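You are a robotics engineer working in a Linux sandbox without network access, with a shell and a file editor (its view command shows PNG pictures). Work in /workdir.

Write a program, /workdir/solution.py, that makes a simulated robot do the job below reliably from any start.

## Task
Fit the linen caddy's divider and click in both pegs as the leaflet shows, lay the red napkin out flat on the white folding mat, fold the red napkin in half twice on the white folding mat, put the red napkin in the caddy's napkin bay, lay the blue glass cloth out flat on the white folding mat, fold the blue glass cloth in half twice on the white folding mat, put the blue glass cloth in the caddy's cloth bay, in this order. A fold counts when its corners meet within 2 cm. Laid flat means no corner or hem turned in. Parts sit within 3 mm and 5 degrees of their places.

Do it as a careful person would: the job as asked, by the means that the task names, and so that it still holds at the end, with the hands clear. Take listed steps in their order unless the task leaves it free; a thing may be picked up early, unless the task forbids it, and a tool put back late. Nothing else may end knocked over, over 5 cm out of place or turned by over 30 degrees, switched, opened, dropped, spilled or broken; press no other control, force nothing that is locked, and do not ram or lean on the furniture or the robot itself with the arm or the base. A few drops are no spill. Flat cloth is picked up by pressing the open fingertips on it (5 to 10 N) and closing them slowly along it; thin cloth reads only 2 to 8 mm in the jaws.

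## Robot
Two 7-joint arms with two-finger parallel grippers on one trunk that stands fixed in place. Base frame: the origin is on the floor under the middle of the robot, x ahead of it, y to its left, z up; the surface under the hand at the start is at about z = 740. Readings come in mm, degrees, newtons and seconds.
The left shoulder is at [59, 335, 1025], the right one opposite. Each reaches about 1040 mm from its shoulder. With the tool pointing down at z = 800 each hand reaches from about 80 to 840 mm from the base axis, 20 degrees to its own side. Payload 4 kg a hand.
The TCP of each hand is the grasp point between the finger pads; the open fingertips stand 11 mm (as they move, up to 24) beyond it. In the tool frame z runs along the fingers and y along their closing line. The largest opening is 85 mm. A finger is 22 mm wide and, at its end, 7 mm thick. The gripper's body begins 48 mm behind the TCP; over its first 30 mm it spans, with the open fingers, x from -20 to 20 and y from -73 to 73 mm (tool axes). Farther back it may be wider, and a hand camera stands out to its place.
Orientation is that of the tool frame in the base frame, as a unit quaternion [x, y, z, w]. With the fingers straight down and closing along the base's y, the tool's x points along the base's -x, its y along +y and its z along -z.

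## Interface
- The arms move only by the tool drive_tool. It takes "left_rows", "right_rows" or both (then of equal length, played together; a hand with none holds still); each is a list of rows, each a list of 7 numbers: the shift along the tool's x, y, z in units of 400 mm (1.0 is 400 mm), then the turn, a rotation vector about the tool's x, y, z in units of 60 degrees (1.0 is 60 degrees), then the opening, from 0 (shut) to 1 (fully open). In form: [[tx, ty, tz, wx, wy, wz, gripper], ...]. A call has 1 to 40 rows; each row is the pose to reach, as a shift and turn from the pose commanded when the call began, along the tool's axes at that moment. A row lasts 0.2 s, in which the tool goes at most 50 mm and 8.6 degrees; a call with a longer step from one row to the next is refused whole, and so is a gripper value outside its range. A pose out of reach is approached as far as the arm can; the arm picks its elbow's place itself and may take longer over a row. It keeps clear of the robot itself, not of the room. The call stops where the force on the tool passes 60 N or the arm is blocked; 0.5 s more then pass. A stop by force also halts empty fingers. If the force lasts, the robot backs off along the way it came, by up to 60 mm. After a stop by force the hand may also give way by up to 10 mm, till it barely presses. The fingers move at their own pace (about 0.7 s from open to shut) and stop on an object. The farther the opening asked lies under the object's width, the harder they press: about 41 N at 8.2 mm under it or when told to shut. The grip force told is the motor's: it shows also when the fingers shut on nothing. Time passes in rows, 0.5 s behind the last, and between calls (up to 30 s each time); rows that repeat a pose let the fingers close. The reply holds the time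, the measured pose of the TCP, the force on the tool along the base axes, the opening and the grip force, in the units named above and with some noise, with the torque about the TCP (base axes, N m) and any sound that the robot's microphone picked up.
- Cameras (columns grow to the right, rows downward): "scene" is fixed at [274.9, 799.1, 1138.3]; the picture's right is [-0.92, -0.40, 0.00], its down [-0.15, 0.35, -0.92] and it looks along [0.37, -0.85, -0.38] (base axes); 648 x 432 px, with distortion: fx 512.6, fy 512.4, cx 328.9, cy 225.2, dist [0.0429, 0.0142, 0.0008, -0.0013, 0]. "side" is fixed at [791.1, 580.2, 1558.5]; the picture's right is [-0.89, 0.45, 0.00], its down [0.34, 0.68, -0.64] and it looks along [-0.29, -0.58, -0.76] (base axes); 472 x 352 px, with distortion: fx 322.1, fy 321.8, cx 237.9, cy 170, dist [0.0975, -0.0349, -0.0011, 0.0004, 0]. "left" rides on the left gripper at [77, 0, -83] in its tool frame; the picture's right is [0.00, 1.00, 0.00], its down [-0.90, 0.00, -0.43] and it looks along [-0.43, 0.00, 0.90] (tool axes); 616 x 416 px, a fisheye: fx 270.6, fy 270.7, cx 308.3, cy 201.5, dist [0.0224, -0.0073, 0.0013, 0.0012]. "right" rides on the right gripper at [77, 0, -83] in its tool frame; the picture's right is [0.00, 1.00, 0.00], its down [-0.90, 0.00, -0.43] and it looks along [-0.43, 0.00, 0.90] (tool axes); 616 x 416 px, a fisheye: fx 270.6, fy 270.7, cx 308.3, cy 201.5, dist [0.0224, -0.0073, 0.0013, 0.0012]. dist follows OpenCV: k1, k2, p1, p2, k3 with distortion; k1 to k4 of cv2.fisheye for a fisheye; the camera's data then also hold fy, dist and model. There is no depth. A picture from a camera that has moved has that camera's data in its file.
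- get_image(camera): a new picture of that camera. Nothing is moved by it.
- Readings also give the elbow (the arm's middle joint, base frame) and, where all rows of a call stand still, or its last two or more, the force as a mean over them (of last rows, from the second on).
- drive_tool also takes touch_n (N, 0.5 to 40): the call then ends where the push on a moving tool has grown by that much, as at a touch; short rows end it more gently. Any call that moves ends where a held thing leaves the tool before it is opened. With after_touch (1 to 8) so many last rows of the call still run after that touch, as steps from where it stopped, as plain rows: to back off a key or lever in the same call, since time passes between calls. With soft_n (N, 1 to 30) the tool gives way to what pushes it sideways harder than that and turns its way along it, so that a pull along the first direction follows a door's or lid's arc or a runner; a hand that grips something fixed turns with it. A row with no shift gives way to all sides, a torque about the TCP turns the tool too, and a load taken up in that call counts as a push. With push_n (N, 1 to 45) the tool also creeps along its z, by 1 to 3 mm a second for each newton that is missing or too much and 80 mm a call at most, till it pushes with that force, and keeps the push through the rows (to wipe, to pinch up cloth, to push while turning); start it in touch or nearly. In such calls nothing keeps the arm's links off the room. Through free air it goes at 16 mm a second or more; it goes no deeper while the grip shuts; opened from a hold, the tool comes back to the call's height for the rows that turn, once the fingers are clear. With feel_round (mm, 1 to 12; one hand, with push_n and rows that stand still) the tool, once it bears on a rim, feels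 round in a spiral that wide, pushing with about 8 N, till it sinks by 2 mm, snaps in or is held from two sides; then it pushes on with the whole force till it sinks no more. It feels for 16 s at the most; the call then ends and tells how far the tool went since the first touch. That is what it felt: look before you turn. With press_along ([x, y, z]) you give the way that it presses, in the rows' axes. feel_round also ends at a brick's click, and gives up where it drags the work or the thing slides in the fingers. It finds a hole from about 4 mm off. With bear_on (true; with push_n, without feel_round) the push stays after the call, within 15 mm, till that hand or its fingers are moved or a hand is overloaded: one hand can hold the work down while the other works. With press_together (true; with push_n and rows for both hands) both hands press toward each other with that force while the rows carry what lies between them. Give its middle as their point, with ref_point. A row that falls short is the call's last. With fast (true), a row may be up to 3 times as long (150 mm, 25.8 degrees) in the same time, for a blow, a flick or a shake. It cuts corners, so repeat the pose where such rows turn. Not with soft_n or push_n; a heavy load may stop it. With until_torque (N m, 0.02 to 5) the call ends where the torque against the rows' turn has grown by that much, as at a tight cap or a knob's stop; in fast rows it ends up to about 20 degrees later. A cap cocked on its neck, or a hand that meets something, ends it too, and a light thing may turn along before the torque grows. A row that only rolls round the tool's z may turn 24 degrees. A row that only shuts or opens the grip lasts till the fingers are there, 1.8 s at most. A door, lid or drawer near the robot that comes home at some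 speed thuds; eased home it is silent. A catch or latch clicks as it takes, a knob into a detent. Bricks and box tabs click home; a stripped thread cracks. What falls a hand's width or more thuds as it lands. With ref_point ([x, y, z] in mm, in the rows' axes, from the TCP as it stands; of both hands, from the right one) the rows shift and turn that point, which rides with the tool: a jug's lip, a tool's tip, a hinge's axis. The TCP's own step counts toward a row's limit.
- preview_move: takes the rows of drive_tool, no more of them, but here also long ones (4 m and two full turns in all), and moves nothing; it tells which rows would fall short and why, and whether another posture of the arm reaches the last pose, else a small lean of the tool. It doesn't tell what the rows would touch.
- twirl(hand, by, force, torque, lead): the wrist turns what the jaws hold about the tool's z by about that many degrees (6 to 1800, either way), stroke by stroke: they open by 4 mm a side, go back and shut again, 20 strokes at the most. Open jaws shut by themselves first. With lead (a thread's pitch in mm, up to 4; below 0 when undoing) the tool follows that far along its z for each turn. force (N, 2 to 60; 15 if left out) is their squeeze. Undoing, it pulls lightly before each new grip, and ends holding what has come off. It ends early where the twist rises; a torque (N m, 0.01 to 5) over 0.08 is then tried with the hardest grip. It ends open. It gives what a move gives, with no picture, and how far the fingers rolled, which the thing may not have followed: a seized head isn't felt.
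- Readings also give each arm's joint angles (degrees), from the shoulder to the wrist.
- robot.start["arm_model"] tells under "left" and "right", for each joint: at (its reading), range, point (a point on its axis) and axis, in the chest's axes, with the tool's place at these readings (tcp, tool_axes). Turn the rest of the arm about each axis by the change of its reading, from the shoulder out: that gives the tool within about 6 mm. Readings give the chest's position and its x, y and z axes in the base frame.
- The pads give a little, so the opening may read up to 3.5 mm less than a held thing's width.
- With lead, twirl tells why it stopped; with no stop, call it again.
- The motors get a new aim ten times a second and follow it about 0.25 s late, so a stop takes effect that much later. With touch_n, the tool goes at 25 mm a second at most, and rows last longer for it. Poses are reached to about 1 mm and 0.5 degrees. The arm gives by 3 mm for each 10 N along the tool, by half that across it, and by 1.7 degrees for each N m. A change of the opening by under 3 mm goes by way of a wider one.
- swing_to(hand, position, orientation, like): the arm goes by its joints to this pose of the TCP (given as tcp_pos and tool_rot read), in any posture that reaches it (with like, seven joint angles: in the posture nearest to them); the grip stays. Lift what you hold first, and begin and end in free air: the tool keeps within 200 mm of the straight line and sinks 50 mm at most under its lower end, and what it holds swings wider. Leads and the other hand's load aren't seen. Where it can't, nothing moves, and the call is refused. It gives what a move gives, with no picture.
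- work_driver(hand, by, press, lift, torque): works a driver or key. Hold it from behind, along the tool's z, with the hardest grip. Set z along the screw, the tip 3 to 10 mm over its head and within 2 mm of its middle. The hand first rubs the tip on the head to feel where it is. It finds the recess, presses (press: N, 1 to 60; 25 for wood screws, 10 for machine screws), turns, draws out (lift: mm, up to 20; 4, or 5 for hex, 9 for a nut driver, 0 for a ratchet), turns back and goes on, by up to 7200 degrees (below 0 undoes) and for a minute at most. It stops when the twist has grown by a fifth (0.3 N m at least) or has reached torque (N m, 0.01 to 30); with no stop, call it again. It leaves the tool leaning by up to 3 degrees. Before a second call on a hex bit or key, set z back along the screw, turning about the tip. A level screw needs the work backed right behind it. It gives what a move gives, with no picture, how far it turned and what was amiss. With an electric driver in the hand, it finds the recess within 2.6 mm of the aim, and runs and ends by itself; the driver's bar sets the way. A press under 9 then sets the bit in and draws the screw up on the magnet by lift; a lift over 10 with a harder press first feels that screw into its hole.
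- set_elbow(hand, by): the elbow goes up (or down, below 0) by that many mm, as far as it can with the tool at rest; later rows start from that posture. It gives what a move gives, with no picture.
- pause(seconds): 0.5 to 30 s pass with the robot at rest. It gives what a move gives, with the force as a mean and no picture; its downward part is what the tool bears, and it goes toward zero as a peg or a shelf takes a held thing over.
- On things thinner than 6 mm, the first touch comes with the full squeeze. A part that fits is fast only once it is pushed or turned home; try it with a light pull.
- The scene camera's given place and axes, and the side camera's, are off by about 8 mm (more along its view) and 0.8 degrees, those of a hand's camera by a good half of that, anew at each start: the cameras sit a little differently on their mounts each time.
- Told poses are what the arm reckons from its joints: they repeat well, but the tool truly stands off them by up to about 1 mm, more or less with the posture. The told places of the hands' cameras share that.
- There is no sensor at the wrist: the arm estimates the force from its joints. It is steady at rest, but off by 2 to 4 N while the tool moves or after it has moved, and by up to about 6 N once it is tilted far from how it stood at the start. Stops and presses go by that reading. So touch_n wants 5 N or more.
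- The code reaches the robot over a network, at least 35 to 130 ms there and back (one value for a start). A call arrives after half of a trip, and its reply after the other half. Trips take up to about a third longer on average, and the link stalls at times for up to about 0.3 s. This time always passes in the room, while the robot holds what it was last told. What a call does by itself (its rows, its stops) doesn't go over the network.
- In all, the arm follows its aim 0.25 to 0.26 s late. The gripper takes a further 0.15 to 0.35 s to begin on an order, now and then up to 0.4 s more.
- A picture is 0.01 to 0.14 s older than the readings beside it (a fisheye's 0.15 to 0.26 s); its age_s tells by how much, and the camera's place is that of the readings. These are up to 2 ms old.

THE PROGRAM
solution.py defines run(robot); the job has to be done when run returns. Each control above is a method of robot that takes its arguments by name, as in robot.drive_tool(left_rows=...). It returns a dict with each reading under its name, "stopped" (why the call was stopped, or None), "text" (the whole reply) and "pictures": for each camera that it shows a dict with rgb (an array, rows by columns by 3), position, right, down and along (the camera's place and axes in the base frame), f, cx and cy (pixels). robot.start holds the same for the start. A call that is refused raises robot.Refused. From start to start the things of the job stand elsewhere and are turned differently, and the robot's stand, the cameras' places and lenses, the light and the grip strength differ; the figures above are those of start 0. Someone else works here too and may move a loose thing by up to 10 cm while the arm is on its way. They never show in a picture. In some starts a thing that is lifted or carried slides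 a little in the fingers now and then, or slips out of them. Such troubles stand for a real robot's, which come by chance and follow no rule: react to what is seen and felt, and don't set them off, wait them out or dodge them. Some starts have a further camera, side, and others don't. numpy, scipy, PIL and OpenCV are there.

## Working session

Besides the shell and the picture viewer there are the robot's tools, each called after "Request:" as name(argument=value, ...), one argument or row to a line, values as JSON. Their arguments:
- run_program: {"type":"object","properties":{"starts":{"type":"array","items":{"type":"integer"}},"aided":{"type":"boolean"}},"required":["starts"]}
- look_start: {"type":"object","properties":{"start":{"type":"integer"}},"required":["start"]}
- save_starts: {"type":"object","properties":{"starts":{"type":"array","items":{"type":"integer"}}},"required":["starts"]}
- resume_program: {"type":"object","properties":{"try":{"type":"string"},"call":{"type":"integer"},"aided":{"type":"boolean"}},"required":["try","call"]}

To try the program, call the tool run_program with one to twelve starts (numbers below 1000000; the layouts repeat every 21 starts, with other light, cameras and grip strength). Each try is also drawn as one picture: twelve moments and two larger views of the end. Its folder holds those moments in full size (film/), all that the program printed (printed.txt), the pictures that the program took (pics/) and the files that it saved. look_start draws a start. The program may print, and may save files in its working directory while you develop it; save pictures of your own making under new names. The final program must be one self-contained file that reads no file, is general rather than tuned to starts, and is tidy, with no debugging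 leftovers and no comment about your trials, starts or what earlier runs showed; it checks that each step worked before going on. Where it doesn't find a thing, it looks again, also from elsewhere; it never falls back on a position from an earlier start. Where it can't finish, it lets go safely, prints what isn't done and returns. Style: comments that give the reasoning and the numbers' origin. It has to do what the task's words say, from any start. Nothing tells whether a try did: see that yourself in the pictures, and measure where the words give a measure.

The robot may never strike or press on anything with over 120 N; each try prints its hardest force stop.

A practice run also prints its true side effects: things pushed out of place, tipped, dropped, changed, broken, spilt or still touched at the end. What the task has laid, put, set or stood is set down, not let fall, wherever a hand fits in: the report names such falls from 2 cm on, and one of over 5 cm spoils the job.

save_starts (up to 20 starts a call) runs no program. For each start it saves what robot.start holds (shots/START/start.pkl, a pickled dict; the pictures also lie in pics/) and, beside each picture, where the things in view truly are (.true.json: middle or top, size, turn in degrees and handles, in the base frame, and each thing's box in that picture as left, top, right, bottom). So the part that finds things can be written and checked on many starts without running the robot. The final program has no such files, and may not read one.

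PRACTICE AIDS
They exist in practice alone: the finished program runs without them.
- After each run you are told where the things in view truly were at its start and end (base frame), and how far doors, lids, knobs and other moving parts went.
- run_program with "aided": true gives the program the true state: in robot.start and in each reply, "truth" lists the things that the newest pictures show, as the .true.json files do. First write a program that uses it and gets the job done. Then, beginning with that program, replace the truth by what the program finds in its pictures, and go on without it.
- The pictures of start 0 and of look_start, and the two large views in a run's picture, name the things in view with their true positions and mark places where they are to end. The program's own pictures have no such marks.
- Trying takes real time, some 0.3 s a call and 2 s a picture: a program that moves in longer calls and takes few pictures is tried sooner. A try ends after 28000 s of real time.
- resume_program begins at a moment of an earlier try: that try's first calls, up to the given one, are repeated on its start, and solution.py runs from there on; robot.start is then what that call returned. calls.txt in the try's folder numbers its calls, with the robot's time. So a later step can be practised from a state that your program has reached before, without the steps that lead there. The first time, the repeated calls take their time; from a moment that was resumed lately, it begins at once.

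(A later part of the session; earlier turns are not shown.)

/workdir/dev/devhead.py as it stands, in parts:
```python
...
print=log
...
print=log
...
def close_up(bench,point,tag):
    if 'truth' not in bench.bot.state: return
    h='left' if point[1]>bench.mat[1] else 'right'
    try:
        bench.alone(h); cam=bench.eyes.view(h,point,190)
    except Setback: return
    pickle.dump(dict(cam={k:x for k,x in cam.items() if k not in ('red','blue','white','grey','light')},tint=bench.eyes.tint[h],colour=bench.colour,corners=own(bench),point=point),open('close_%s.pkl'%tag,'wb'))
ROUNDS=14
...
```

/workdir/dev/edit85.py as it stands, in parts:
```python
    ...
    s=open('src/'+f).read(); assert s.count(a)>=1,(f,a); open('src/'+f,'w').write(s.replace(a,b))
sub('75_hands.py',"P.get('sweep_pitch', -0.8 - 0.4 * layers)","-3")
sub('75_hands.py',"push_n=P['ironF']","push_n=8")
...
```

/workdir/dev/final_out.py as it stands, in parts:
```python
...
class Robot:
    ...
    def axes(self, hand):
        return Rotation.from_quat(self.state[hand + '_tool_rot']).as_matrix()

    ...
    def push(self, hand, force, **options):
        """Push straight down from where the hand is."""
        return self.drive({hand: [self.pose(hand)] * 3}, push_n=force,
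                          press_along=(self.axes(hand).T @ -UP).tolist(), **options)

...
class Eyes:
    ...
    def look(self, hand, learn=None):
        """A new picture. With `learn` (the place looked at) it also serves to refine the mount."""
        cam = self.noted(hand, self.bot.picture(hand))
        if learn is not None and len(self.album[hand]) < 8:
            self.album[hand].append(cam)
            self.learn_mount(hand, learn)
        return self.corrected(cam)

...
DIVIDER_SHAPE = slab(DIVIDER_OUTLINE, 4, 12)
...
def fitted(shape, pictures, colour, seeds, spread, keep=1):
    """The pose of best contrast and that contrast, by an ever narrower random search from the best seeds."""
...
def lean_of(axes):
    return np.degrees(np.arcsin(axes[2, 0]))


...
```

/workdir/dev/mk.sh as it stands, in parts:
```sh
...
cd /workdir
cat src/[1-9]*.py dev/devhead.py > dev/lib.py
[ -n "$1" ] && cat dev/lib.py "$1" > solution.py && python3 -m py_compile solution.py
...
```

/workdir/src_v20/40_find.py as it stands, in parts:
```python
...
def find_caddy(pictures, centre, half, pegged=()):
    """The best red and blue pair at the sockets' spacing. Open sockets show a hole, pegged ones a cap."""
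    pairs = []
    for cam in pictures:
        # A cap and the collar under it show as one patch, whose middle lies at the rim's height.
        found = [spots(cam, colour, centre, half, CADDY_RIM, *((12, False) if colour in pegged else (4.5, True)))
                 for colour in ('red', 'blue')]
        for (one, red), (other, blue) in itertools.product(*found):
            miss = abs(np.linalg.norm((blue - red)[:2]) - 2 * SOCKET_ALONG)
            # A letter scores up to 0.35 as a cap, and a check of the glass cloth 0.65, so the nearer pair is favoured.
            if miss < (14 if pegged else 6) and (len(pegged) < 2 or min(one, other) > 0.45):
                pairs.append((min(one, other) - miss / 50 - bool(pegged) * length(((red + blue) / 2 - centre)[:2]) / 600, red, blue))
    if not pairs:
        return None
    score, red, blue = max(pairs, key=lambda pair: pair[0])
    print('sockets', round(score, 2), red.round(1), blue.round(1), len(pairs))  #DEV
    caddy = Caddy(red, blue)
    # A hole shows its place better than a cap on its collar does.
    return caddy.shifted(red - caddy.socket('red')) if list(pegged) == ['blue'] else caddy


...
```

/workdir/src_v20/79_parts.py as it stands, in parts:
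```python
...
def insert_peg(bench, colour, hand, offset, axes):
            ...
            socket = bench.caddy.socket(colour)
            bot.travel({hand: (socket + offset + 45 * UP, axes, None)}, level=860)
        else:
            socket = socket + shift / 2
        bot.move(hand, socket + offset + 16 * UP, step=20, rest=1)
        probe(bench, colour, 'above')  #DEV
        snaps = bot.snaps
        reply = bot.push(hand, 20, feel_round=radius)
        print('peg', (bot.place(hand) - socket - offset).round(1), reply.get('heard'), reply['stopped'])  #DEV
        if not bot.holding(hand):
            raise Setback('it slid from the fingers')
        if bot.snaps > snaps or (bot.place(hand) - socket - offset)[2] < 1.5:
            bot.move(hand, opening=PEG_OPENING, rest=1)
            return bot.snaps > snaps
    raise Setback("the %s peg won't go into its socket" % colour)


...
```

```bash
cd /workdir; sed -n 118,135p dev/final_out.py; sed -n 500,520p dev/final_out.py; sed -n 545,572p dev/final_out.py; sed -n 818,852p dev/final_out.py; sed -n 1055,1075p dev/final_out.py; sed -n 1175,1183p dev/final_out.py; sed -n 1332,1356p dev/final_out.py; sed -n 1526,1552p dev/final_out.py; sed -n 1725,1756p dev/final_out.py; grep -n "on_level" src/*
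```

```text
    else:
        q = cv2.undistortPoints(np.stack([x, y], -1)[:, None], np.eye(3), np.array(k, float))[:, 0]
        d = unit(np.c_[q, np.ones(len(q))])
    return (d @ np.array([cam['right'], cam['down'], cam['along']])).reshape(*pixels.shape[:-1], 3)


def on_level(cam, pixels, z):
    """Where pixels meet the level plane at height z."""
    d = rays(cam, pixels)
    return cam['position'] + d * ((z - cam['position'][2]) / np.minimum(d[..., 2], -1e-3))[..., None]


# ---------------------------------------------------------------- arms

TIP = 23.5  # the fingertips' distance beyond the TCP at openings up to 40 mm
CAMERA = np.array([77.0, 0.0, -83.0])  # a hand camera's place in its tool frame


    def swing(self, hand, place, axes):
        """Go by the joints into the elbow-up posture; False if the robot finds no way."""
        try:
            self.note(self.api.swing_to(hand=hand, position=[float(v) for v in place],
                                        orientation=Rotation.from_matrix(axes).as_quat().tolist(),
                                        like=self.arm[hand].posture(np.asarray(place, float), axes).tolist()))
        except self.api.Refused as e:
            return False
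        return True



# ---------------------------------------------------------------- pictures

TABLE = 740.0  # height of the work surface, as the robot's description gives it


def camera_axes(cam):
    return np.array([cam['right'], cam['down'], cam['along']], float).T




class TopView:
    """A picture redrawn as seen from straight above, true to scale on the level z."""

    def __init__(self, cam, centre, half, z, scale=1.0):
        self.cam, self.scale, self.z = cam, scale, z
        self.origin = np.array(centre[:2], float) - half
        steps = np.arange(0, 2 * half, scale)
        self.grid = np.stack(np.meshgrid(self.origin[0] + steps, self.origin[1] + steps, [z], indexing='ij'), -1)[:, :, 0]
        pixels = project(cam, self.grid).astype(np.float32)
        self.rgb = cv2.remap(cam['rgb'], pixels, None, cv2.INTER_LINEAR)
        self.seen = cv2.remap(cam['free'], pixels, None, cv2.INTER_NEAREST) > 0

    def points(self, cells):
        """Base-frame points of cells given as OpenCV gives them (column, row)."""
        flat = self.origin + np.asarray(cells, float)[..., ::-1] * self.scale
        return np.concatenate([flat, np.full_like(flat[..., :1], self.z)], -1)

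    def sample(self, values, points):
        cells = (np.asarray(points, float)[..., :2] - self.origin) / self.scale
        return ndimage.map_coordinates(values.astype(np.float32), np.moveaxis(cells, -1, 0), order=1, mode='nearest')


def mount_error(pictures, centre):
    """How a hand camera sits off its told place, from pictures of one scene out of several poses.

    The rays to a feature from two poses must meet."""
def find_caddy(pictures, centre, half, pegged=()):
    """The best red and blue pair at the sockets' spacing. Open sockets show a hole, pegged ones a cap."""
    pairs = []
    for cam in pictures:
        # A cap and the collar under it show as one patch, whose middle lies at the rim's height.
        found = [spots(cam, colour, centre, half, CADDY_RIM, *((12, False) if colour in pegged else (4.5, True)))
                 for colour in ('red', 'blue')]
        for (one, red), (other, blue) in itertools.product(*found):
            miss = abs(np.linalg.norm((blue - red)[:2]) - 2 * SOCKET_ALONG)
            # A letter scores up to 0.35 as a cap, and a check of the glass cloth 0.65, so the nearer pair is favoured.
            if miss < (14 if pegged else 6) and (len(pegged) < 2 or min(one, other) > 0.45):
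                pairs.append((min(one, other) - miss / 50 - bool(pegged) * length(((red + blue) / 2 - centre)[:2]) / 600, red, blue))
    if not pairs:
        return None
    score, red, blue = max(pairs, key=lambda pair: pair[0])
    caddy = Caddy(red, blue)
    # A hole shows its place better than a cap on its collar does.
    return caddy.shifted(red - caddy.socket('red')) if list(pegged) == ['blue'] else caddy


def find_divider(pictures, centre, half, lies):
    """The divider around a point, in one of several lies (height of its middle, pitch, roll)."""
    steps, seeds, yaws = np.arange(-half, half + 1, 7), [], np.arange(0, 360, 8)
    ring = np.array([0 * UP] + [80 * heading(a) for a in range(0, 360, 20)])
    for z, pitch, roll in lies:
        places = grid(centre[0] + steps, centre[1] + steps, z)
        grey = np.array([shown(cam, 'grey', places[:, None] + ring) for cam in pictures]) > 0.5
        # A steel table top has the same colour, but all around as well.
        places = places[grey[..., 0].any(0) & (grey[..., 1:].mean(2).max(0) < 0.3)]
        turns = grid(yaws[:23] if roll == 0 else yaws, pitch, roll)
        seeds += [np.r_[place, angles] for place in places for angles in turns]
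    if not seeds:
        return None
    # One picture can't tell a tilt from a shift.
    spread = (5, 5, 0, 4, 0, 0) if len(pictures) == 1 or len(lies) == 1 else (5, 5, 5, 4, 4, 12)
    return Outline(ndimage.gaussian_filter1d(view.points(rim[:, 0]), 1.5, axis=0, mode='wrap'), whole)


def see_cloth(bench, colour, around):
    """The cloth's outline from straight above. It is sought around a point first, then all over the table."""
    bot = bench.bot

    def on_table(points):
        # The floor tiles, which are red too, show beyond the table's edge, 25 mm before the mat.
        x, y, _ = np.moveaxis((points - bench.mat) @ bench.mat_axes, -1, 0)
        return (x > -MAT_HALF[0] - 22) & (x < 330) & (bench.caddy.local(points)[..., 1] < 95)

    for target in [around] + [bench.on_mat(x, y) for x, y in ((0, -350), (0, 0), (30, 290), (50, -620))]:
        for height in (420, 470, 500):
            hand = 'right' if target[1] < 130 else 'left'
            other = HANDS[hand == 'left']
            bot.travel({hand: bot.viewing(hand, target, height), other: bot.parked(other)}, rest=2)
            cam = bench.eyes.look(hand)
            outline = outline_in(cam, colour, target, on_table)
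            if outline is None:
                break
    return np.inf, None


def lean_of(axes):
    return np.degrees(np.arcsin(axes[2, 0]))


def facing_of(axes, way):
    return 1 if np.cross(way, axes[:, 0])[2] > 0 else -1
def put_down(bench):
    """After a setback: lay down whatever cloth is still held, and lift the hands clear."""
    bot = bench.bot
    high = [h for h in HANDS if bot.holding(h) and bot.tips(h)[2] > CADDY_RIM + 30]
    try:
        if len(high) == 2:
            # The plain way for two hands: ahead and down as far as they get, without turning.
            shift = bench.on_mat(110, -20, MAT_TOP + 25) - (bot.tips('left') + bot.tips('right')) / 2
            bot.drive({h: bot.between(bot.pose(h), (bot.place(h) + shift, bot.axes(h), 0), 16) for h in HANDS})
            high = [h for h in HANDS if bot.tips(h)[2] > CADDY_RIM + 30][-1:]
        free = [h for h in HANDS if h not in high]
        bot.go({h: [(None, None, max(bot.asked[h], 25))] for h in free}, rest=3)
        bot.travel({h: bot.parked(h) for h in free})
        for hand in high:
            drag(bench, hand)
    except Setback as trouble:
        for hand in HANDS:
            if bot.holding(hand):
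                place, axes, _ = bot.pose(hand)
                level = CADDY_RIM + 60 if clearance(at(place, MAT_TOP + 45), axes, 30, bench.obstacles()) < 5 else MAT_TOP + 45
                bot.drive({hand: bot.between(bot.pose(hand), (at(place, level), axes, 0), 14)})
            bot.drive({hand: [(bot.place(hand) + rise * UP, bot.axes(hand), 40) for rise in (0, 0, 0, 30, 60)]})


# ---------------------------------------------------------------- fingertip work
def take_standing(bench, pose):
    """Grip the upright divider by its arch. Returns the hand and its lean along the plate."""
    bot = bench.bot
    plate = pose_axes(pose) @ turn(UP, 180 * (heading(pose[3]) @ bench.caddy.y < 0))

    def hand_at(lean, pitch):
        return arch_grip(pose[:3], plate @ turn([1, 0, 0], -pitch), lean)

    def merit(hand, lean, pitch):
        place, axes = hand_at(lean, pitch)
        slack = min(slot_slack(bench, hand, lean), *(bot.arm[hand].slack(place + rise * UP, axes) for rise in (0, 55)))
        return min(slack, 5) - 0.02 * abs(lean - 15) - 0.6 * pitch - (hand == 'left')

    # Leaning along the plate is free. Pitching rocks the holder, so it is only for a far-off divider.
    hand, lean, pitch = max(itertools.product(HANDS, range(-20, 46, 5), range(0, 13, 2)), key=lambda option: merit(*option))
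    place, axes = hand_at(lean, pitch)
    if clearance(place, axes, 22, bench.caddy.obstacles()[:4]) < 0:
        rake(bench, pose[:3] + 25 * UP)
        raise Setback('the fingers could not get round the divider')
    bench.alone(hand)
    bot.travel({hand: (place + 45 * UP, axes, 22)}, rest=2)
    # Seen edge on, a divider that has been moved meanwhile leaves bare table.
    found, score = fitted(DIVIDER_SHAPE, [bench.eyes.look(hand)], 'grey', [pose], (3, 0, 0, 1, 0, 0))
    if score < 0.2:
        raise Setback('the divider is not where it was')
    bot.go({hand: [(place, axes, 22)] * 2 + [(place, axes, 0)]}, step=25, rest=3)
    if not 2 < bot.opening(hand) < 7:
def insert_peg(bench, colour, hand, offset, axes):
    """Feel the held peg into its socket. `offset` leads from the socket to the hand's last place.

    Returns whether it was heard to snap in."""
    bot = bench.bot
    for radius in (5, 8, 11):
        # 45 mm over its seat the stem clears the divider and the other peg, and the socket shows below it.
        socket = bench.caddy.socket(colour)
        bot.travel({hand: (socket + offset + 45 * UP, axes, None)}, rest=2, level=860)
        shifts = [place - socket for _, place in spots(bench.eyes.look(hand), colour, socket, 40, CADDY_RIM, 4.5, True)]
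        shift = min(shifts, key=length, default=None)
        if shift is None or length(shift) > 6:
            bench.measure_caddy(hand)
            socket = bench.caddy.socket(colour)
            bot.travel({hand: (socket + offset + 45 * UP, axes, None)}, level=860)
        else:
            socket = socket + shift / 2
        bot.move(hand, socket + offset + 16 * UP, step=20, rest=1)
        snaps = bot.snaps
        reply = bot.push(hand, 20, feel_round=radius)
        if not bot.holding(hand):
            raise Setback('it slid from the fingers')
        if bot.snaps > snaps or (bot.place(hand) - socket - offset)[2] < 1.5:
            bot.move(hand, opening=PEG_OPENING, rest=1)
            return bot.snaps > snaps
    raise Setback("the %s peg won't go into its socket" % colour)


def peg_seated(bench, colour, hand, snapped):
    """Press on the cap to feel its height. A peg that is wedged askew stands 2 mm high and is rocked home."""
    bot, top = bench.bot, at(bench.caddy.socket(colour), CADDY_RIM + 20)
    snaps, excess = bot.snaps, press_home(bench, hand, top, 18)
src/10_geometry.py:115:def on_level(cam, pixels, z):
```

```bash
cd /workdir; cat > dev/edit86.py <<'EOF'
import re
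def sub(f,a,b,n=1):
    s=open('src/'+f).read(); assert s.count(a)==n,(f,a,s.count(a)); open('src/'+f,'w').write(s.replace(a,b))
s=open('src/10_geometry.py').read(); a=s.index('\n\ndef on_level'); extra=s[a:]; open('src/10_geometry.py','w').write(s[:a])
sub('20_motion.py',"except self.api.Refused as e:\n            print('swing refused', e)  #DEV","except self.api.Refused:\n            print('swing refused')  #DEV")
s=open('src/20_motion.py').read().rstrip('\n')+'\n'; open('src/20_motion.py','w').write(s)
sub('30_eyes.py',"self.cam, self.scale, self.z = cam, scale, z","self.scale, self.z = scale, z")
sub('30_eyes.py','''
    def sample(self, values, points):
        cells = (np.asarray(points, float)[..., :2] - self.origin) / self.scale
        return ndimage.map_coordinates(values.astype(np.float32), np.moveaxis(cells, -1, 0), order=1, mode='nearest')
''','')
sub('40_find.py',"    score, red, blue = max(pairs","    _, red, blue = max(pairs")
sub('40_find.py',"round(score, 2), red.round","red.round")
sub('70_outline.py',"x, y, _ = np.moveaxis((points - bench.mat) @ bench.mat_axes, -1, 0)","x = (points - bench.mat) @ bench.mat_axes[:, 0]")
lean='''def lean_of(axes):
    return np.degrees(np.arcsin(axes[2, 0]))


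'''
sub('75_hands.py',lean,'')
sub('75_hands.py',"    except Setback as trouble:\n        print('  put_down:', trouble)  #DEV","    except Setback:\n        print('  put_down: plain')  #DEV")
sub('79_parts.py',"    found, score = fitted(DIVIDER_SHAPE, [bench.eyes.look(hand)], 'grey', [pose], (3, 0, 0, 1, 0, 0))\n    print('hover', found.round(1), ","    _, score = fitted(DIVIDER_SHAPE, [bench.eyes.look(hand)], 'grey', [pose], (3, 0, 0, 1, 0, 0))\n    print('hover', ")
sub('79_parts.py',"reply = bot.push(hand, 20, feel_round=radius)","bot.push(hand, 20, feel_round=radius)")
sub('79_parts.py',"reply.get('heard'), reply['stopped']","bot.state.get('heard'), bot.state['stopped']")
open('dev/devhead.py','a').write('\n'+extra+'\n'+lean)
EOF
python3 dev/edit86.py; python3 dev/final.py 1500; cp dev/final_out.py solution.py; python3 -m py_compile solution.py; grep -n "print(" solution.py | cut -c1-160; grep -n "open(\|truth\|pickle\|imwrite" solution.py; python3 - <<'EOF'
import re
t=open('/workdir/solution.py').read()
print([t[:m.start()].count('\n') for m in re.finditer(r'\n\n\n\n',t)], max(len(l) for l in t.splitlines()))
EOF
```

```text
unused globals ['run']
stored never read set()
2496 lines
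really unused globals []
1639:            print('Fitting the divider: %s.' % trouble)
1784:            print('Fitting the %s peg: %s.' % (colour, trouble))
2070:            print('Laying out the %s cloth: %s.' % (colour, trouble))
2428:        print('Smoothing the %s cloth in its bay: %s.' % (colour, trouble))
2439:            print('Carrying the %s cloth: %s.' % (colour, trouble))
2465:            print('The %s cloth needs doing again: %s.' % (colour, trouble))
2482:            print('Stopped (%s). Not done: %s.' % (trouble, ', '.join(name for name, _ in steps)))
2496:        print('The hands could not be parked: %s.' % trouble)
[] 170
```

Request:
run_program(
  starts=[5040,5062,5084,5106,5128,5150,5172,5194,5216,5238,5260,5282],
  aided=false,
)

```text
start 5040: the program ran to its end; ended at 1109 s after 526 calls; force stops 0; side effects: none; picture: runs/085_start5040/film.png
truly, at the start (base frame, mm): caddy divider middle [737.0, -29.0, 779.0], turned -86.0 degrees; red marker peg middle [802.0, -79.0, 754.0], turned -17.0 degrees; blue marker peg middle [627.0, -157.0, 756.0], turned 151.0 degrees; red napkin middle [448.0, -328.0, 759.0], its own corners [[470.0, -340.0, 741.0], [373.0, -248.0, 741.0], [367.0, -292.0, 741.0], [442.0, -376.0, 741.0]], 25% lying open; white folding mat top [498.0, -35.0, 742.0], turned 90.0 degrees; caddy's napkin bay top [439.0, 253.0, 744.0], turned 90.0 degrees; blue glass cloth middle [591.0, -462.0, 762.0], its own corners [[521.0, -461.0, 743.0], [561.0, -524.0, 741.0], [643.0, -514.0, 741.0], [577.0, -440.0, 741.0]], 23% lying open; caddy's cloth bay top [635.0, 253.0, 744.0], turned 90.0 degrees; linen caddy middle [537.0, 266.0, 760.0], turned 0.0 degrees; parts holder middle [720.0, -30.0,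 754.0], turned -86.0 degrees
truly, at the end (base frame, mm): caddy divider middle [537.0, 260.0, 769.0], turned -90.0 degrees; red marker peg middle [438.0, 371.0, 786.0], turned 28.0 degrees; blue marker peg middle [638.0, 370.0, 786.0], turned -164.0 degrees; red napkin middle [440.0, 257.0, 749.0], its own corners [[378.0, 174.0, 754.0], [391.0, 203.0, 750.0], [391.0, 198.0, 768.0], [381.0, 175.0, 752.0]], 25% lying open; white folding mat top [498.0, -35.0, 742.0], turned 90.0 degrees; caddy's napkin bay top [439.0, 260.0, 744.0], turned 90.0 degrees; blue glass cloth middle [630.0, 258.0, 749.0], its own corners [[557.0, 181.0, 758.0], [565.0, 185.0, 756.0], [564.0, 182.0, 751.0], [568.0, 186.0, 745.0]], 26% lying open; caddy's cloth bay top [635.0, 259.0, 744.0], turned 90.0 degrees; descaler carton middle [439.0, 540.0, 749.0], turned -4.0 degrees; test strip case middle [564.0, 545.0, 748.0], turned 5.0 degrees; brown mailer right inner wall middle [462.0, 652.0, 741.0], turned to 0.0 degrees (shut 90.0, open 0.0); brown mailer right wall top middle [462.0, 689.0, 741.0], turned to 0.0 degrees (shut 90.0, open 0.0); brown mailer right outer wall middle [462.0, 727.0, 741.0], turned to -0.0 degrees (shut 90.0, open 0.0); brown mailer right back ear middle [549.0, 741.0, 741.0], turned to 0.0 degrees (shut 90.0, open 0.0); brown mailer right front ear middle [375.0, 741.0, 741.0], turned to -0.0 degrees (shut 90.0, open 0.0); linen caddy middle [538.0, 272.0, 760.0], turned 0.0 degrees
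truly, parts that move: brown mailer right inner wall turns from 90 (shut) to 0 (open) degrees: 0 at the start, 0 to 0 on the way, 0 at the end; brown mailer right wall top turns from 90 (shut) to 0 (open) degrees: 0 at the start, 0 to 0 on the way, 0 at the end; brown mailer right outer wall turns from 90 (shut) to 0 (open) degrees: -0 at the start, -0 to -0 on the way, -0 at the end; brown mailer right back ear turns from 90 (shut) to 0 (open) degrees: 0 at the start, 0 to 0 on the way, 0 at the end; brown mailer right front ear turns from 90 (shut) to 0 (open) degrees: -0 at the start, -0 to -0 on the way, -0 at the end; brown mailer right lid wing turns from 90 (shut) to 0 (open) degrees: 0 at the start, 0 to 0 on the way, 0 at the end; brown mailer front wall turns from 90 (shut) to 0 (open) degrees: 0 at the start, 0 to 0 on the way, 0 at the end; brown mailer back wall turns from 90 (shut) to 0 (open) degrees: -0 at the start, -0 to -0 on the way, -0 at the end

start 5062: the program ran to its end; ended at 1175 s after 534 calls; force stops 0; side effects: none; picture: runs/085_start5062/film.png
truly, at the start (base frame, mm): caddy divider middle [625.0, -135.0, 779.0], turned -90.0 degrees; red marker peg middle [500.0, -258.0, 756.0], turned -87.0 degrees; blue marker peg middle [430.0, -168.0, 756.0], turned 79.0 degrees; red napkin middle [348.0, -428.0, 759.0], its own corners [[370.0, -440.0, 741.0], [273.0, -348.0, 741.0], [267.0, -392.0, 741.0], [342.0, -476.0, 741.0]], 25% lying open; white folding mat top [398.0, -135.0, 742.0], turned 90.0 degrees; caddy's napkin bay top [339.0, 153.0, 744.0], turned 90.0 degrees; blue glass cloth middle [491.0, -562.0, 762.0], its own corners [[421.0, -561.0, 743.0], [461.0, -624.0, 741.0], [543.0, -614.0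, 741.0], [477.0, -540.0, 741.0]], 23% lying open; caddy's cloth bay top [535.0, 153.0, 744.0], turned 90.0 degrees; descaler carton middle [339.0, 440.0, 749.0], turned -4.0 degrees; test strip case middle [464.0, 445.0, 748.0], turned 5.0 degrees; brown mailer right inner wall middle [362.0, 552.0, 741.0], turned to 0.0 degrees (shut 90.0, open 0.0); brown mailer right wall top middle [362.0, 589.0, 741.0], turned to 0.0 degrees (shut 90.0, open 0.0); brown mailer right outer wall middle [362.0, 627.0, 741.0], turned to -0.0 degrees (shut 90.0, open 0.0); brown mailer right back ear middle [449.0, 641.0, 741.0], turned to 0.0 degrees (shut 90.0, open 0.0); brown mailer right front ear middle [275.0, 641.0, 741.0], turned to -0.0 degrees (shut 90.0, open 0.0); parts holder middle [608.0, -135.0, 754.0], turned -90.0 degrees
truly, at the end (base frame, mm): caddy divider middle [438.0, 161.0, 769.0], turned -90.0 degrees; red marker peg middle [339.0, 274.0, 786.0], turned -41.0 degrees; blue marker peg middle [539.0, 272.0, 786.0], turned 139.0 degrees; red napkin middle [340.0, 160.0, 756.0], its own corners [[414.0, 95.0, 764.0], [387.0, 86.0, 747.0], [396.0, 87.0, 759.0], [384.0, 91.0, 765.0]], 20% lying open; white folding mat top [398.0, -135.0, 742.0], turned 90.0 degrees; caddy's napkin bay top [340.0, 162.0, 744.0], turned 90.0 degrees; blue glass cloth middle [540.0, 148.0, 750.0], its own corners [[623.0, 83.0, 752.0], [609.0, 73.0, 746.0], [606.0, 71.0, 746.0], [599.0, 72.0, 745.0]], 27% lying open; caddy's cloth bay top [536.0, 162.0, 744.0], turned 90.0 degrees; test strip case middle [464.0, 445.0, 748.0], turned 5.0 degrees; brown mailer right inner wall middle [362.0, 552.0, 741.0], turned to 0.0 degrees (shut 90.0, open 0.0); brown mailer right back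 ear middle [449.0, 641.0, 741.0], turned to 0.0 degrees (shut 90.0, open 0.0); brown mailer right wall top middle [362.0, 589.0, 741.0], turned to 0.0 degrees (shut 90.0, open 0.0); brown mailer right outer wall middle [362.0, 627.0, 741.0], turned to -0.0 degrees (shut 90.0, open 0.0); descaler carton middle [339.0, 440.0, 749.0], turned -4.0 degrees; brown mailer right front ear middle [275.0, 641.0, 741.0], turned to -0.0 degrees (shut 90.0, open 0.0); brown mailer back wall middle [450.0, 760.0, 741.0], turned to -0.0 degrees (shut 90.0, open 0.0)
truly, parts that move: brown mailer right inner wall turns from 90 (shut) to 0 (open) degrees: 0 at the start, 0 to 0 on the way, 0 at the end; brown mailer right wall top turns from 90 (shut) to 0 (open) degrees: 0 at the start, 0 to 0 on the way, 0 at the end; brown mailer right outer wall turns from 90 (shut) to 0 (open) degrees: -0 at the start, -0 to -0 on the way, -0 at the end; brown mailer right back ear turns from 90 (shut) to 0 (open) degrees: 0 at the start, 0 to 0 on the way, 0 at the end; brown mailer right front ear turns from 90 (shut) to 0 (open) degrees: -0 at the start, -0 to -0 on the way, -0 at the end; brown mailer right lid wing turns from 90 (shut) to 0 (open) degrees: 0 at the start, 0 to 0 on the way, 0 at the end; brown mailer back wall turns from 90 (shut) to 0 (open) degrees: -0 at the start, -0 to -0 on the way, -0 at the end; brown mailer lid turns from 90 (shut) to 0 (open) degrees: -0 at the start, -0 to -0 on the way, -0 at the end

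start 5084: the program ran to its end; ended at 1176 s after 561 calls; force stops 0; side effects: none; picture: runs/085_start5084/film.png
truly, at the start (base frame, mm): caddy divider middle [738.0, -37.0, 779.0], turned -89.0 degrees; red marker peg middle [790.0, 111.0, 754.0], turned -141.0 degrees; blue marker peg middle [710.0, 89.0, 754.0], turned 102.0 degrees; red napkin middle [448.0, -328.0, 759.0], its own corners [[470.0, -340.0, 741.0], [373.0, -248.0, 741.0], [367.0, -292.0, 741.0], [442.0, -376.0, 741.0]], 25% lying open; white folding mat top [498.0, -35.0, 742.0], turned 90.0 degrees; caddy's napkin bay top [439.0, 253.0, 744.0], turned 90.0 degrees; blue glass cloth middle [591.0, -462.0, 762.0], its own corners [[521.0, -461.0, 743.0], [561.0, -524.0, 741.0], [643.0, -514.0, 741.0], [577.0, -440.0, 741.0]], 23% lying open; caddy's cloth bay top [635.0, 253.0, 744.0], turned 90.0 degrees; descaler carton middle [439.0, 540.0, 749.0], turned -4.0 degrees; brown mailer right inner wall middle [462.0, 652.0, 741.0], turned to 0.0 degrees (shut 90.0, open 0.0); brown mailer right wall top middle [462.0, 689.0, 741.0], turned to 0.0 degrees (shut 90.0, open 0.0); test strip case middle [564.0, 545.0, 748.0], turned 5.0 degrees; brown mailer right outer wall middle [462.0, 727.0, 741.0], turned to -0.0 degrees (shut 90.0, open 0.0); brown mailer right front ear middle [375.0, 741.0, 741.0], turned to -0.0 degrees (shut 90.0, open 0.0); brown mailer right back ear middle [549.0, 741.0, 741.0], turned to 0.0 degrees (shut 90.0, open 0.0); brown mailer right lid wing middle [637.0, 748.0, 741.0], turned to 0.0 degrees (shut 90.0, open 0.0)
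truly, at the end (base frame, mm): caddy divider middle [538.0, 258.0, 769.0], turned -90.0 degrees; red marker peg middle [438.0, 370.0, 786.0], turned -111.0 degrees; blue marker peg middle [637.0, 370.0, 786.0], turned 176.0 degrees; red napkin middle [440.0, 255.0, 749.0], its own corners [[369.0, 181.0, 745.0], [375.0, 203.0, 770.0], [374.0, 181.0, 754.0], [392.0, 187.0, 746.0]], 25% lying open; white folding mat top [498.0, -35.0, 742.0], turned 90.0 degrees; caddy's napkin bay top [439.0, 259.0, 744.0], turned 90.0 degrees; blue glass cloth middle [638.0, 260.0, 750.0], its own corners [[568.0, 182.0, 745.0], [575.0, 188.0, 757.0], [575.0, 188.0, 759.0], [575.0, 193.0, 759.0]], 26% lying open; caddy's cloth bay top [635.0, 259.0, 744.0], turned 90.0 degrees; descaler carton middle [439.0, 540.0, 749.0], turned -4.0 degrees; test strip case middle [564.0, 545.0, 748.0], turned 5.0 degrees; brown mailer right inner wall middle [462.0, 652.0, 741.0], turned to 0.0 degrees (shut 90.0, open 0.0); brown mailer right wall top middle [462.0, 689.0, 741.0], turned to 0.0 degrees (shut 90.0, open 0.0); brown mailer right outer wall middle [462.0, 727.0, 741.0], turned to -0.0 degrees (shut 90.0, open 0.0); brown mailer right back ear middle [549.0, 741.0, 741.0], turned to 0.0 degrees (shut 90.0, open 0.0); brown mailer right front ear middle [375.0, 741.0, 741.0], turned to -0.0 degrees (shut 90.0, open 0.0); linen caddy middle [537.0, 271.0, 760.0], turned 0.0 degrees
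truly, parts that move: brown mailer right inner wall turns from 90 (shut) to 0 (open) degrees: 0 at the start, 0 to 0 on the way, 0 at the end; brown mailer right wall top turns from 90 (shut) to 0 (open) degrees: 0 at the start, 0 to 0 on the way, 0 at the end; brown mailer right outer wall turns from 90 (shut) to 0 (open) degrees: -0 at the start, -0 to -0 on the way, -0 at the end; brown mailer right front ear turns from 90 (shut) to 0 (open) degrees: -0 at the start, -0 to -0 on the way, -0 at the end; brown mailer right back ear turns from 90 (shut) to 0 (open) degrees: 0 at the start, 0 to 0 on the way, 0 at the end; brown mailer right lid wing turns from 90 (shut) to 0 (open) degrees: 0 at the start, 0 to 0 on the way, 0 at the end
Laying out the red cloth: the fingers missed the cloth.

start 5106: the program ran to its end; ended at 1471 s after 660 calls; force stops 0; side effects: none; picture: runs/085_start5106/film.png
truly, at the start (base frame, mm): caddy divider middle [685.0, -76.0, 779.0], turned -94.0 degrees; red marker peg middle [747.0, -62.0, 754.0], turned 161.0 degrees; blue marker peg middle [669.0, 115.0, 754.0], turned 66.0 degrees; red napkin middle [398.0, -328.0, 759.0], its own corners [[420.0, -340.0, 741.0], [323.0, -248.0, 741.0], [317.0, -292.0, 741.0], [392.0, -376.0, 741.0]], 25% lying open; white folding mat top [448.0, -35.0, 742.0], turned 90.0 degrees; caddy's napkin bay top [389.0, 253.0, 744.0], turned 90.0 degrees; blue glass cloth middle [541.0, -462.0, 762.0], its own corners [[471.0, -461.0, 743.0], [511.0, -524.0, 741.0], [593.0, -514.0, 741.0], [527.0, -440.0, 741.0]], 23% lying open; caddy's cloth bay top [585.0, 253.0, 744.0], turned 90.0 degrees; linen caddy middle [487.0, 266.0, 760.0], turned 0.0 degrees;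 parts holder middle [668.0, -74.0, 754.0], turned -94.0 degrees
truly, at the end (base frame, mm): caddy divider middle [488.0, 255.0, 769.0], turned -90.0 degrees; red marker peg middle [388.0, 367.0, 786.0], turned -154.0 degrees; blue marker peg middle [588.0, 367.0, 786.0], turned 50.0 degrees; red napkin middle [385.0, 246.0, 749.0], its own corners [[296.0, 196.0, 769.0], [311.0, 183.0, 745.0], [320.0, 172.0, 753.0], [318.0, 175.0, 745.0]], 27% lying open; white folding mat top [448.0, -35.0, 742.0], turned 90.0 degrees; caddy's napkin bay top [390.0, 256.0, 744.0], turned 90.0 degrees; blue glass cloth middle [593.0, 252.0, 751.0], its own corners [[531.0, 193.0, 755.0], [530.0, 184.0, 749.0], [558.0, 189.0, 753.0], [538.0, 193.0, 745.0]], 26% lying open; caddy's cloth bay top [586.0, 256.0, 744.0], turned 90.0 degrees; test strip case middle [514.0, 545.0, 748.0], turned 5.0 degrees; descaler carton middle [389.0, 540.0, 749.0], turned -4.0 degrees; brown mailer right inner wall middle [412.0, 652.0, 741.0], turned to 0.0 degrees (shut 90.0, open 0.0); brown mailer right wall top middle [412.0, 689.0, 741.0], turned to 0.0 degrees (shut 90.0, open 0.0); brown mailer right outer wall middle [412.0, 727.0, 741.0], turned to -0.0 degrees (shut 90.0, open 0.0); brown mailer right back ear middle [499.0, 741.0, 741.0], turned to 0.0 degrees (shut 90.0, open 0.0); brown mailer right lid wing middle [587.0, 748.0, 741.0], turned to 0.0 degrees (shut 90.0, open 0.0); linen caddy middle [488.0, 268.0, 760.0], turned 0.0 degrees
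truly, parts that move: brown mailer right inner wall turns from 90 (shut) to 0 (open) degrees: 0 at the start, 0 to 0 on the way, 0 at the end; brown mailer right wall top turns from 90 (shut) to 0 (open) degrees: 0 at the start, 0 to 0 on the way, 0 at the end; brown mailer right outer wall turns from 90 (shut) to 0 (open) degrees: -0 at the start, -0 to -0 on the way, -0 at the end; brown mailer right back ear turns from 90 (shut) to 0 (open) degrees: 0 at the start, 0 to 0 on the way, 0 at the end; brown mailer right lid wing turns from 90 (shut) to 0 (open) degrees: 0 at the start, 0 to 0 on the way, 0 at the end; brown mailer right front ear turns from 90 (shut) to 0 (open) degrees: -0 at the start, -0 to -0 on the way, -0 at the end; brown mailer back wall turns from 90 (shut) to 0 (open) degrees: -0 at the start, -0 to -0 on the way, -0 at the end; brown mailer front wall turns from 90 (shut) to 0 (open) degrees: 0 at the start, 0 to 0 on the way, 0 at the end
Fitting the blue peg: it slid from the fingers.
Fitting the blue peg: the fingers missed the blue peg.
Laying out the red cloth: it slid from the fingers.
Laying out the blue cloth: it slid from the fingers.
Laying out the blue cloth: it slid from the fingers.
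Laying out the blue cloth: it slid from the fingers.

start 5128: the program ran to its end; ended at 997 s after 461 calls; force stops 0; side effects: none; picture: runs/085_start5128/film.png
truly, at the start (base frame, mm): caddy divider middle [725.0, -135.0, 779.0], turned -90.0 degrees; red marker peg middle [612.0, -267.0, 756.0], turned 0.0 degrees; blue marker peg middle [779.0, 4.0, 754.0], turned -92.0 degrees; red napkin middle [448.0, -428.0, 759.0], its own corners [[470.0, -440.0, 741.0], [373.0, -348.0, 741.0], [367.0, -392.0, 741.0], [442.0, -476.0, 741.0]], 25% lying open; white folding mat top [498.0, -135.0, 742.0], turned 90.0 degrees; caddy's napkin bay top [439.0, 153.0, 744.0], turned 90.0 degrees; blue glass cloth middle [591.0, -562.0, 762.0], its own corners [[521.0, -561.0, 743.0], [561.0, -624.0, 741.0], [643.0, -614.0, 741.0], [577.0, -540.0, 741.0]], 23% lying open; caddy's cloth bay top [635.0, 153.0, 744.0], turned 90.0 degrees; brown mailer right inner wall middle [462.0, 552.0, 741.0], turned to 0.0 degrees (shut 90.0, open 0.0); descaler carton middle [439.0, 440.0, 749.0], turned -4.0 degrees; test strip case middle [564.0, 445.0, 748.0], turned 5.0 degrees; brown mailer right wall top middle [462.0, 589.0, 741.0], turned to 0.0 degrees (shut 90.0, open 0.0); brown mailer right outer wall middle [462.0, 627.0, 741.0], turned to -0.0 degrees (shut 90.0, open 0.0); brown mailer right back ear middle [549.0, 641.0, 741.0], turned to 0.0 degrees (shut 90.0, open 0.0); brown mailer right front ear middle [375.0, 641.0, 741.0], turned to -0.0 degrees (shut 90.0, open 0.0); brown mailer right lid wing middle [637.0, 648.0, 741.0], turned to 0.0 degrees (shut 90.0, open 0.0)
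truly, at the end (base frame, mm): caddy divider middle [537.0, 157.0, 769.0], turned -90.0 degrees; red marker peg middle [438.0, 269.0, 786.0], turned 60.0 degrees; blue marker peg middle [638.0, 269.0, 786.0], turned -63.0 degrees; red napkin middle [434.0, 148.0, 748.0], its own corners [[362.0, 74.0, 745.0], [366.0, 75.0, 749.0], [362.0, 74.0, 751.0], [356.0, 92.0, 747.0]], 26% lying open; white folding mat top [498.0, -135.0, 742.0], turned 90.0 degrees; caddy's napkin bay top [440.0, 158.0, 744.0], turned 90.0 degrees; blue glass cloth middle [644.0, 151.0, 750.0], its own corners [[567.0, 73.0, 759.0], [580.0, 77.0, 755.0], [593.0, 63.0, 745.0], [592.0, 73.0, 745.0]], 27% lying open; caddy's cloth bay top [636.0, 158.0, 744.0], turned 90.0 degrees; brown mailer right inner wall middle [462.0, 552.0, 741.0], turned to 0.0 degrees (shut 90.0, open 0.0); brown mailer right wall top middle [462.0, 589.0, 741.0], turned to 0.0 degrees (shut 90.0, open 0.0); descaler carton middle [439.0, 440.0, 749.0], turned -4.0 degrees; brown mailer right outer wall middle [462.0, 627.0, 741.0], turned to -0.0 degrees (shut 90.0, open 0.0); test strip case middle [564.0, 445.0, 748.0], turned 5.0 degrees; brown mailer right back ear middle [549.0, 641.0, 741.0], turned to 0.0 degrees (shut 90.0, open 0.0); brown mailer right front ear middle [375.0, 641.0, 741.0], turned to -0.0 degrees (shut 90.0, open 0.0); brown mailer right lid wing middle [637.0, 648.0, 741.0], turned to 0.0 degrees (shut 90.0, open 0.0)
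truly, parts that move: brown mailer right inner wall turns from 90 (shut) to 0 (open) degrees: 0 at the start, 0 to 0 on the way, 0 at the end; brown mailer right wall top turns from 90 (shut) to 0 (open) degrees: 0 at the start, 0 to 0 on the way, 0 at the end; brown mailer right outer wall turns from 90 (shut) to 0 (open) degrees: -0 at the start, -0 to -0 on the way, -0 at the end; brown mailer right back ear turns from 90 (shut) to 0 (open) degrees: 0 at the start, 0 to 0 on the way, 0 at the end; brown mailer right front ear turns from 90 (shut) to 0 (open) degrees: -0 at the start, -0 to -0 on the way, -0 at the end; brown mailer right lid wing turns from 90 (shut) to 0 (open) degrees: 0 at the start, 0 to 0 on the way, 0 at the end

start 5150: the program ran to its end; ended at 1143 s after 522 calls; force stops 0; side effects: none; picture: runs/085_start5150/film.png
truly, at the start (base frame, mm): caddy divider middle [771.0, -146.0, 779.0], turned -90.0 degrees; red marker peg middle [860.0, -223.0, 754.0], turned 11.0 degrees; blue marker peg middle [665.0, -257.0, 756.0], turned -58.0 degrees; red napkin middle [498.0, -478.0, 759.0], its own corners [[520.0, -490.0, 741.0], [422.0, -398.0, 741.0], [417.0, -442.0, 741.0], [492.0, -527.0, 741.0]], 25% lying open; white folding mat top [547.0, -185.0, 742.0], turned 90.0 degrees; caddy's napkin bay top [489.0, 103.0, 744.0], turned 90.0 degrees; blue glass cloth middle [641.0, -612.0, 762.0], its own corners [[571.0, -611.0, 743.0], [610.0, -674.0, 741.0], [692.0, -664.0, 741.0], [627.0, -590.0, 741.0]], 23% lying open; caddy's cloth bay top [685.0, 103.0, 744.0], turned 90.0 degrees; linen caddy middle [587.0, 115.0, 760.0], turned 0.0 degrees; parts holder middle [754.0, -146.0, 754.0], turned -90.0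 degrees
truly, at the end (base frame, mm): caddy divider middle [587.0, 108.0, 769.0], turned -90.0 degrees; red marker peg middle [488.0, 220.0, 786.0], turned 40.0 degrees; blue marker peg middle [688.0, 219.0, 786.0], turned -58.0 degrees; red napkin middle [491.0, 106.0, 748.0], its own corners [[420.0, 39.0, 755.0], [420.0, 44.0, 752.0], [418.0, 31.0, 745.0], [424.0, 44.0, 764.0]], 26% lying open; white folding mat top [547.0, -185.0, 742.0], turned 90.0 degrees; caddy's napkin bay top [490.0, 109.0, 744.0], turned 90.0 degrees; blue glass cloth middle [694.0, 107.0, 753.0], its own corners [[651.0, 43.0, 745.0], [710.0, 53.0, 745.0], [696.0, 51.0, 745.0], [675.0, 46.0, 745.0]], 22% lying open; caddy's cloth bay top [686.0, 108.0, 744.0], turned 90.0 degrees; brown mailer right wall top middle [512.0, 539.0, 741.0], turned to 0.0 degrees (shut 90.0, open 0.0); brown mailer right inner wall middle [512.0, 502.0, 741.0], turned to 0.0 degrees (shut 90.0, open 0.0); brown mailer right outer wall middle [512.0, 577.0, 741.0], turned to -0.0 degrees (shut 90.0, open 0.0); brown mailer right front ear middle [425.0, 591.0, 741.0], turned to -0.0 degrees (shut 90.0, open 0.0); descaler carton middle [489.0, 390.0, 749.0], turned -4.0 degrees; brown mailer right back ear middle [599.0, 591.0, 741.0], turned to 0.0 degrees (shut 90.0, open 0.0); brown mailer middle [512.0, 710.0, 741.0], turned -90.0 degrees; brown mailer front wall middle [424.0, 710.0, 741.0], turned to 0.0 degrees (shut 90.0, open 0.0)
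truly, parts that move: brown mailer right inner wall turns from 90 (shut) to 0 (open) degrees: 0 at the start, 0 to 0 on the way, 0 at the end; brown mailer right wall top turns from 90 (shut) to 0 (open) degrees: 0 at the start, 0 to 0 on the way, 0 at the end; brown mailer right outer wall turns from 90 (shut) to 0 (open) degrees: -0 at the start, -0 to -0 on the way, -0 at the end; brown mailer right back ear turns from 90 (shut) to 0 (open) degrees: 0 at the start, 0 to 0 on the way, 0 at the end; brown mailer right lid wing turns from 90 (shut) to 0 (open) degrees: 0 at the start, 0 to 0 on the way, 0 at the end; brown mailer right front ear turns from 90 (shut) to 0 (open) degrees: -0 at the start, -0 to -0 on the way, -0 at the end; brown mailer front wall turns from 90 (shut) to 0 (open) degrees: 0 at the start, 0 to 0 on the way, 0 at the end
Laying out the red cloth: it slid from the fingers.

start 5172: the program ran to its end; ended at 1208 s after 543 calls; force stops 0; side effects: none; picture: runs/085_start5172/film.png
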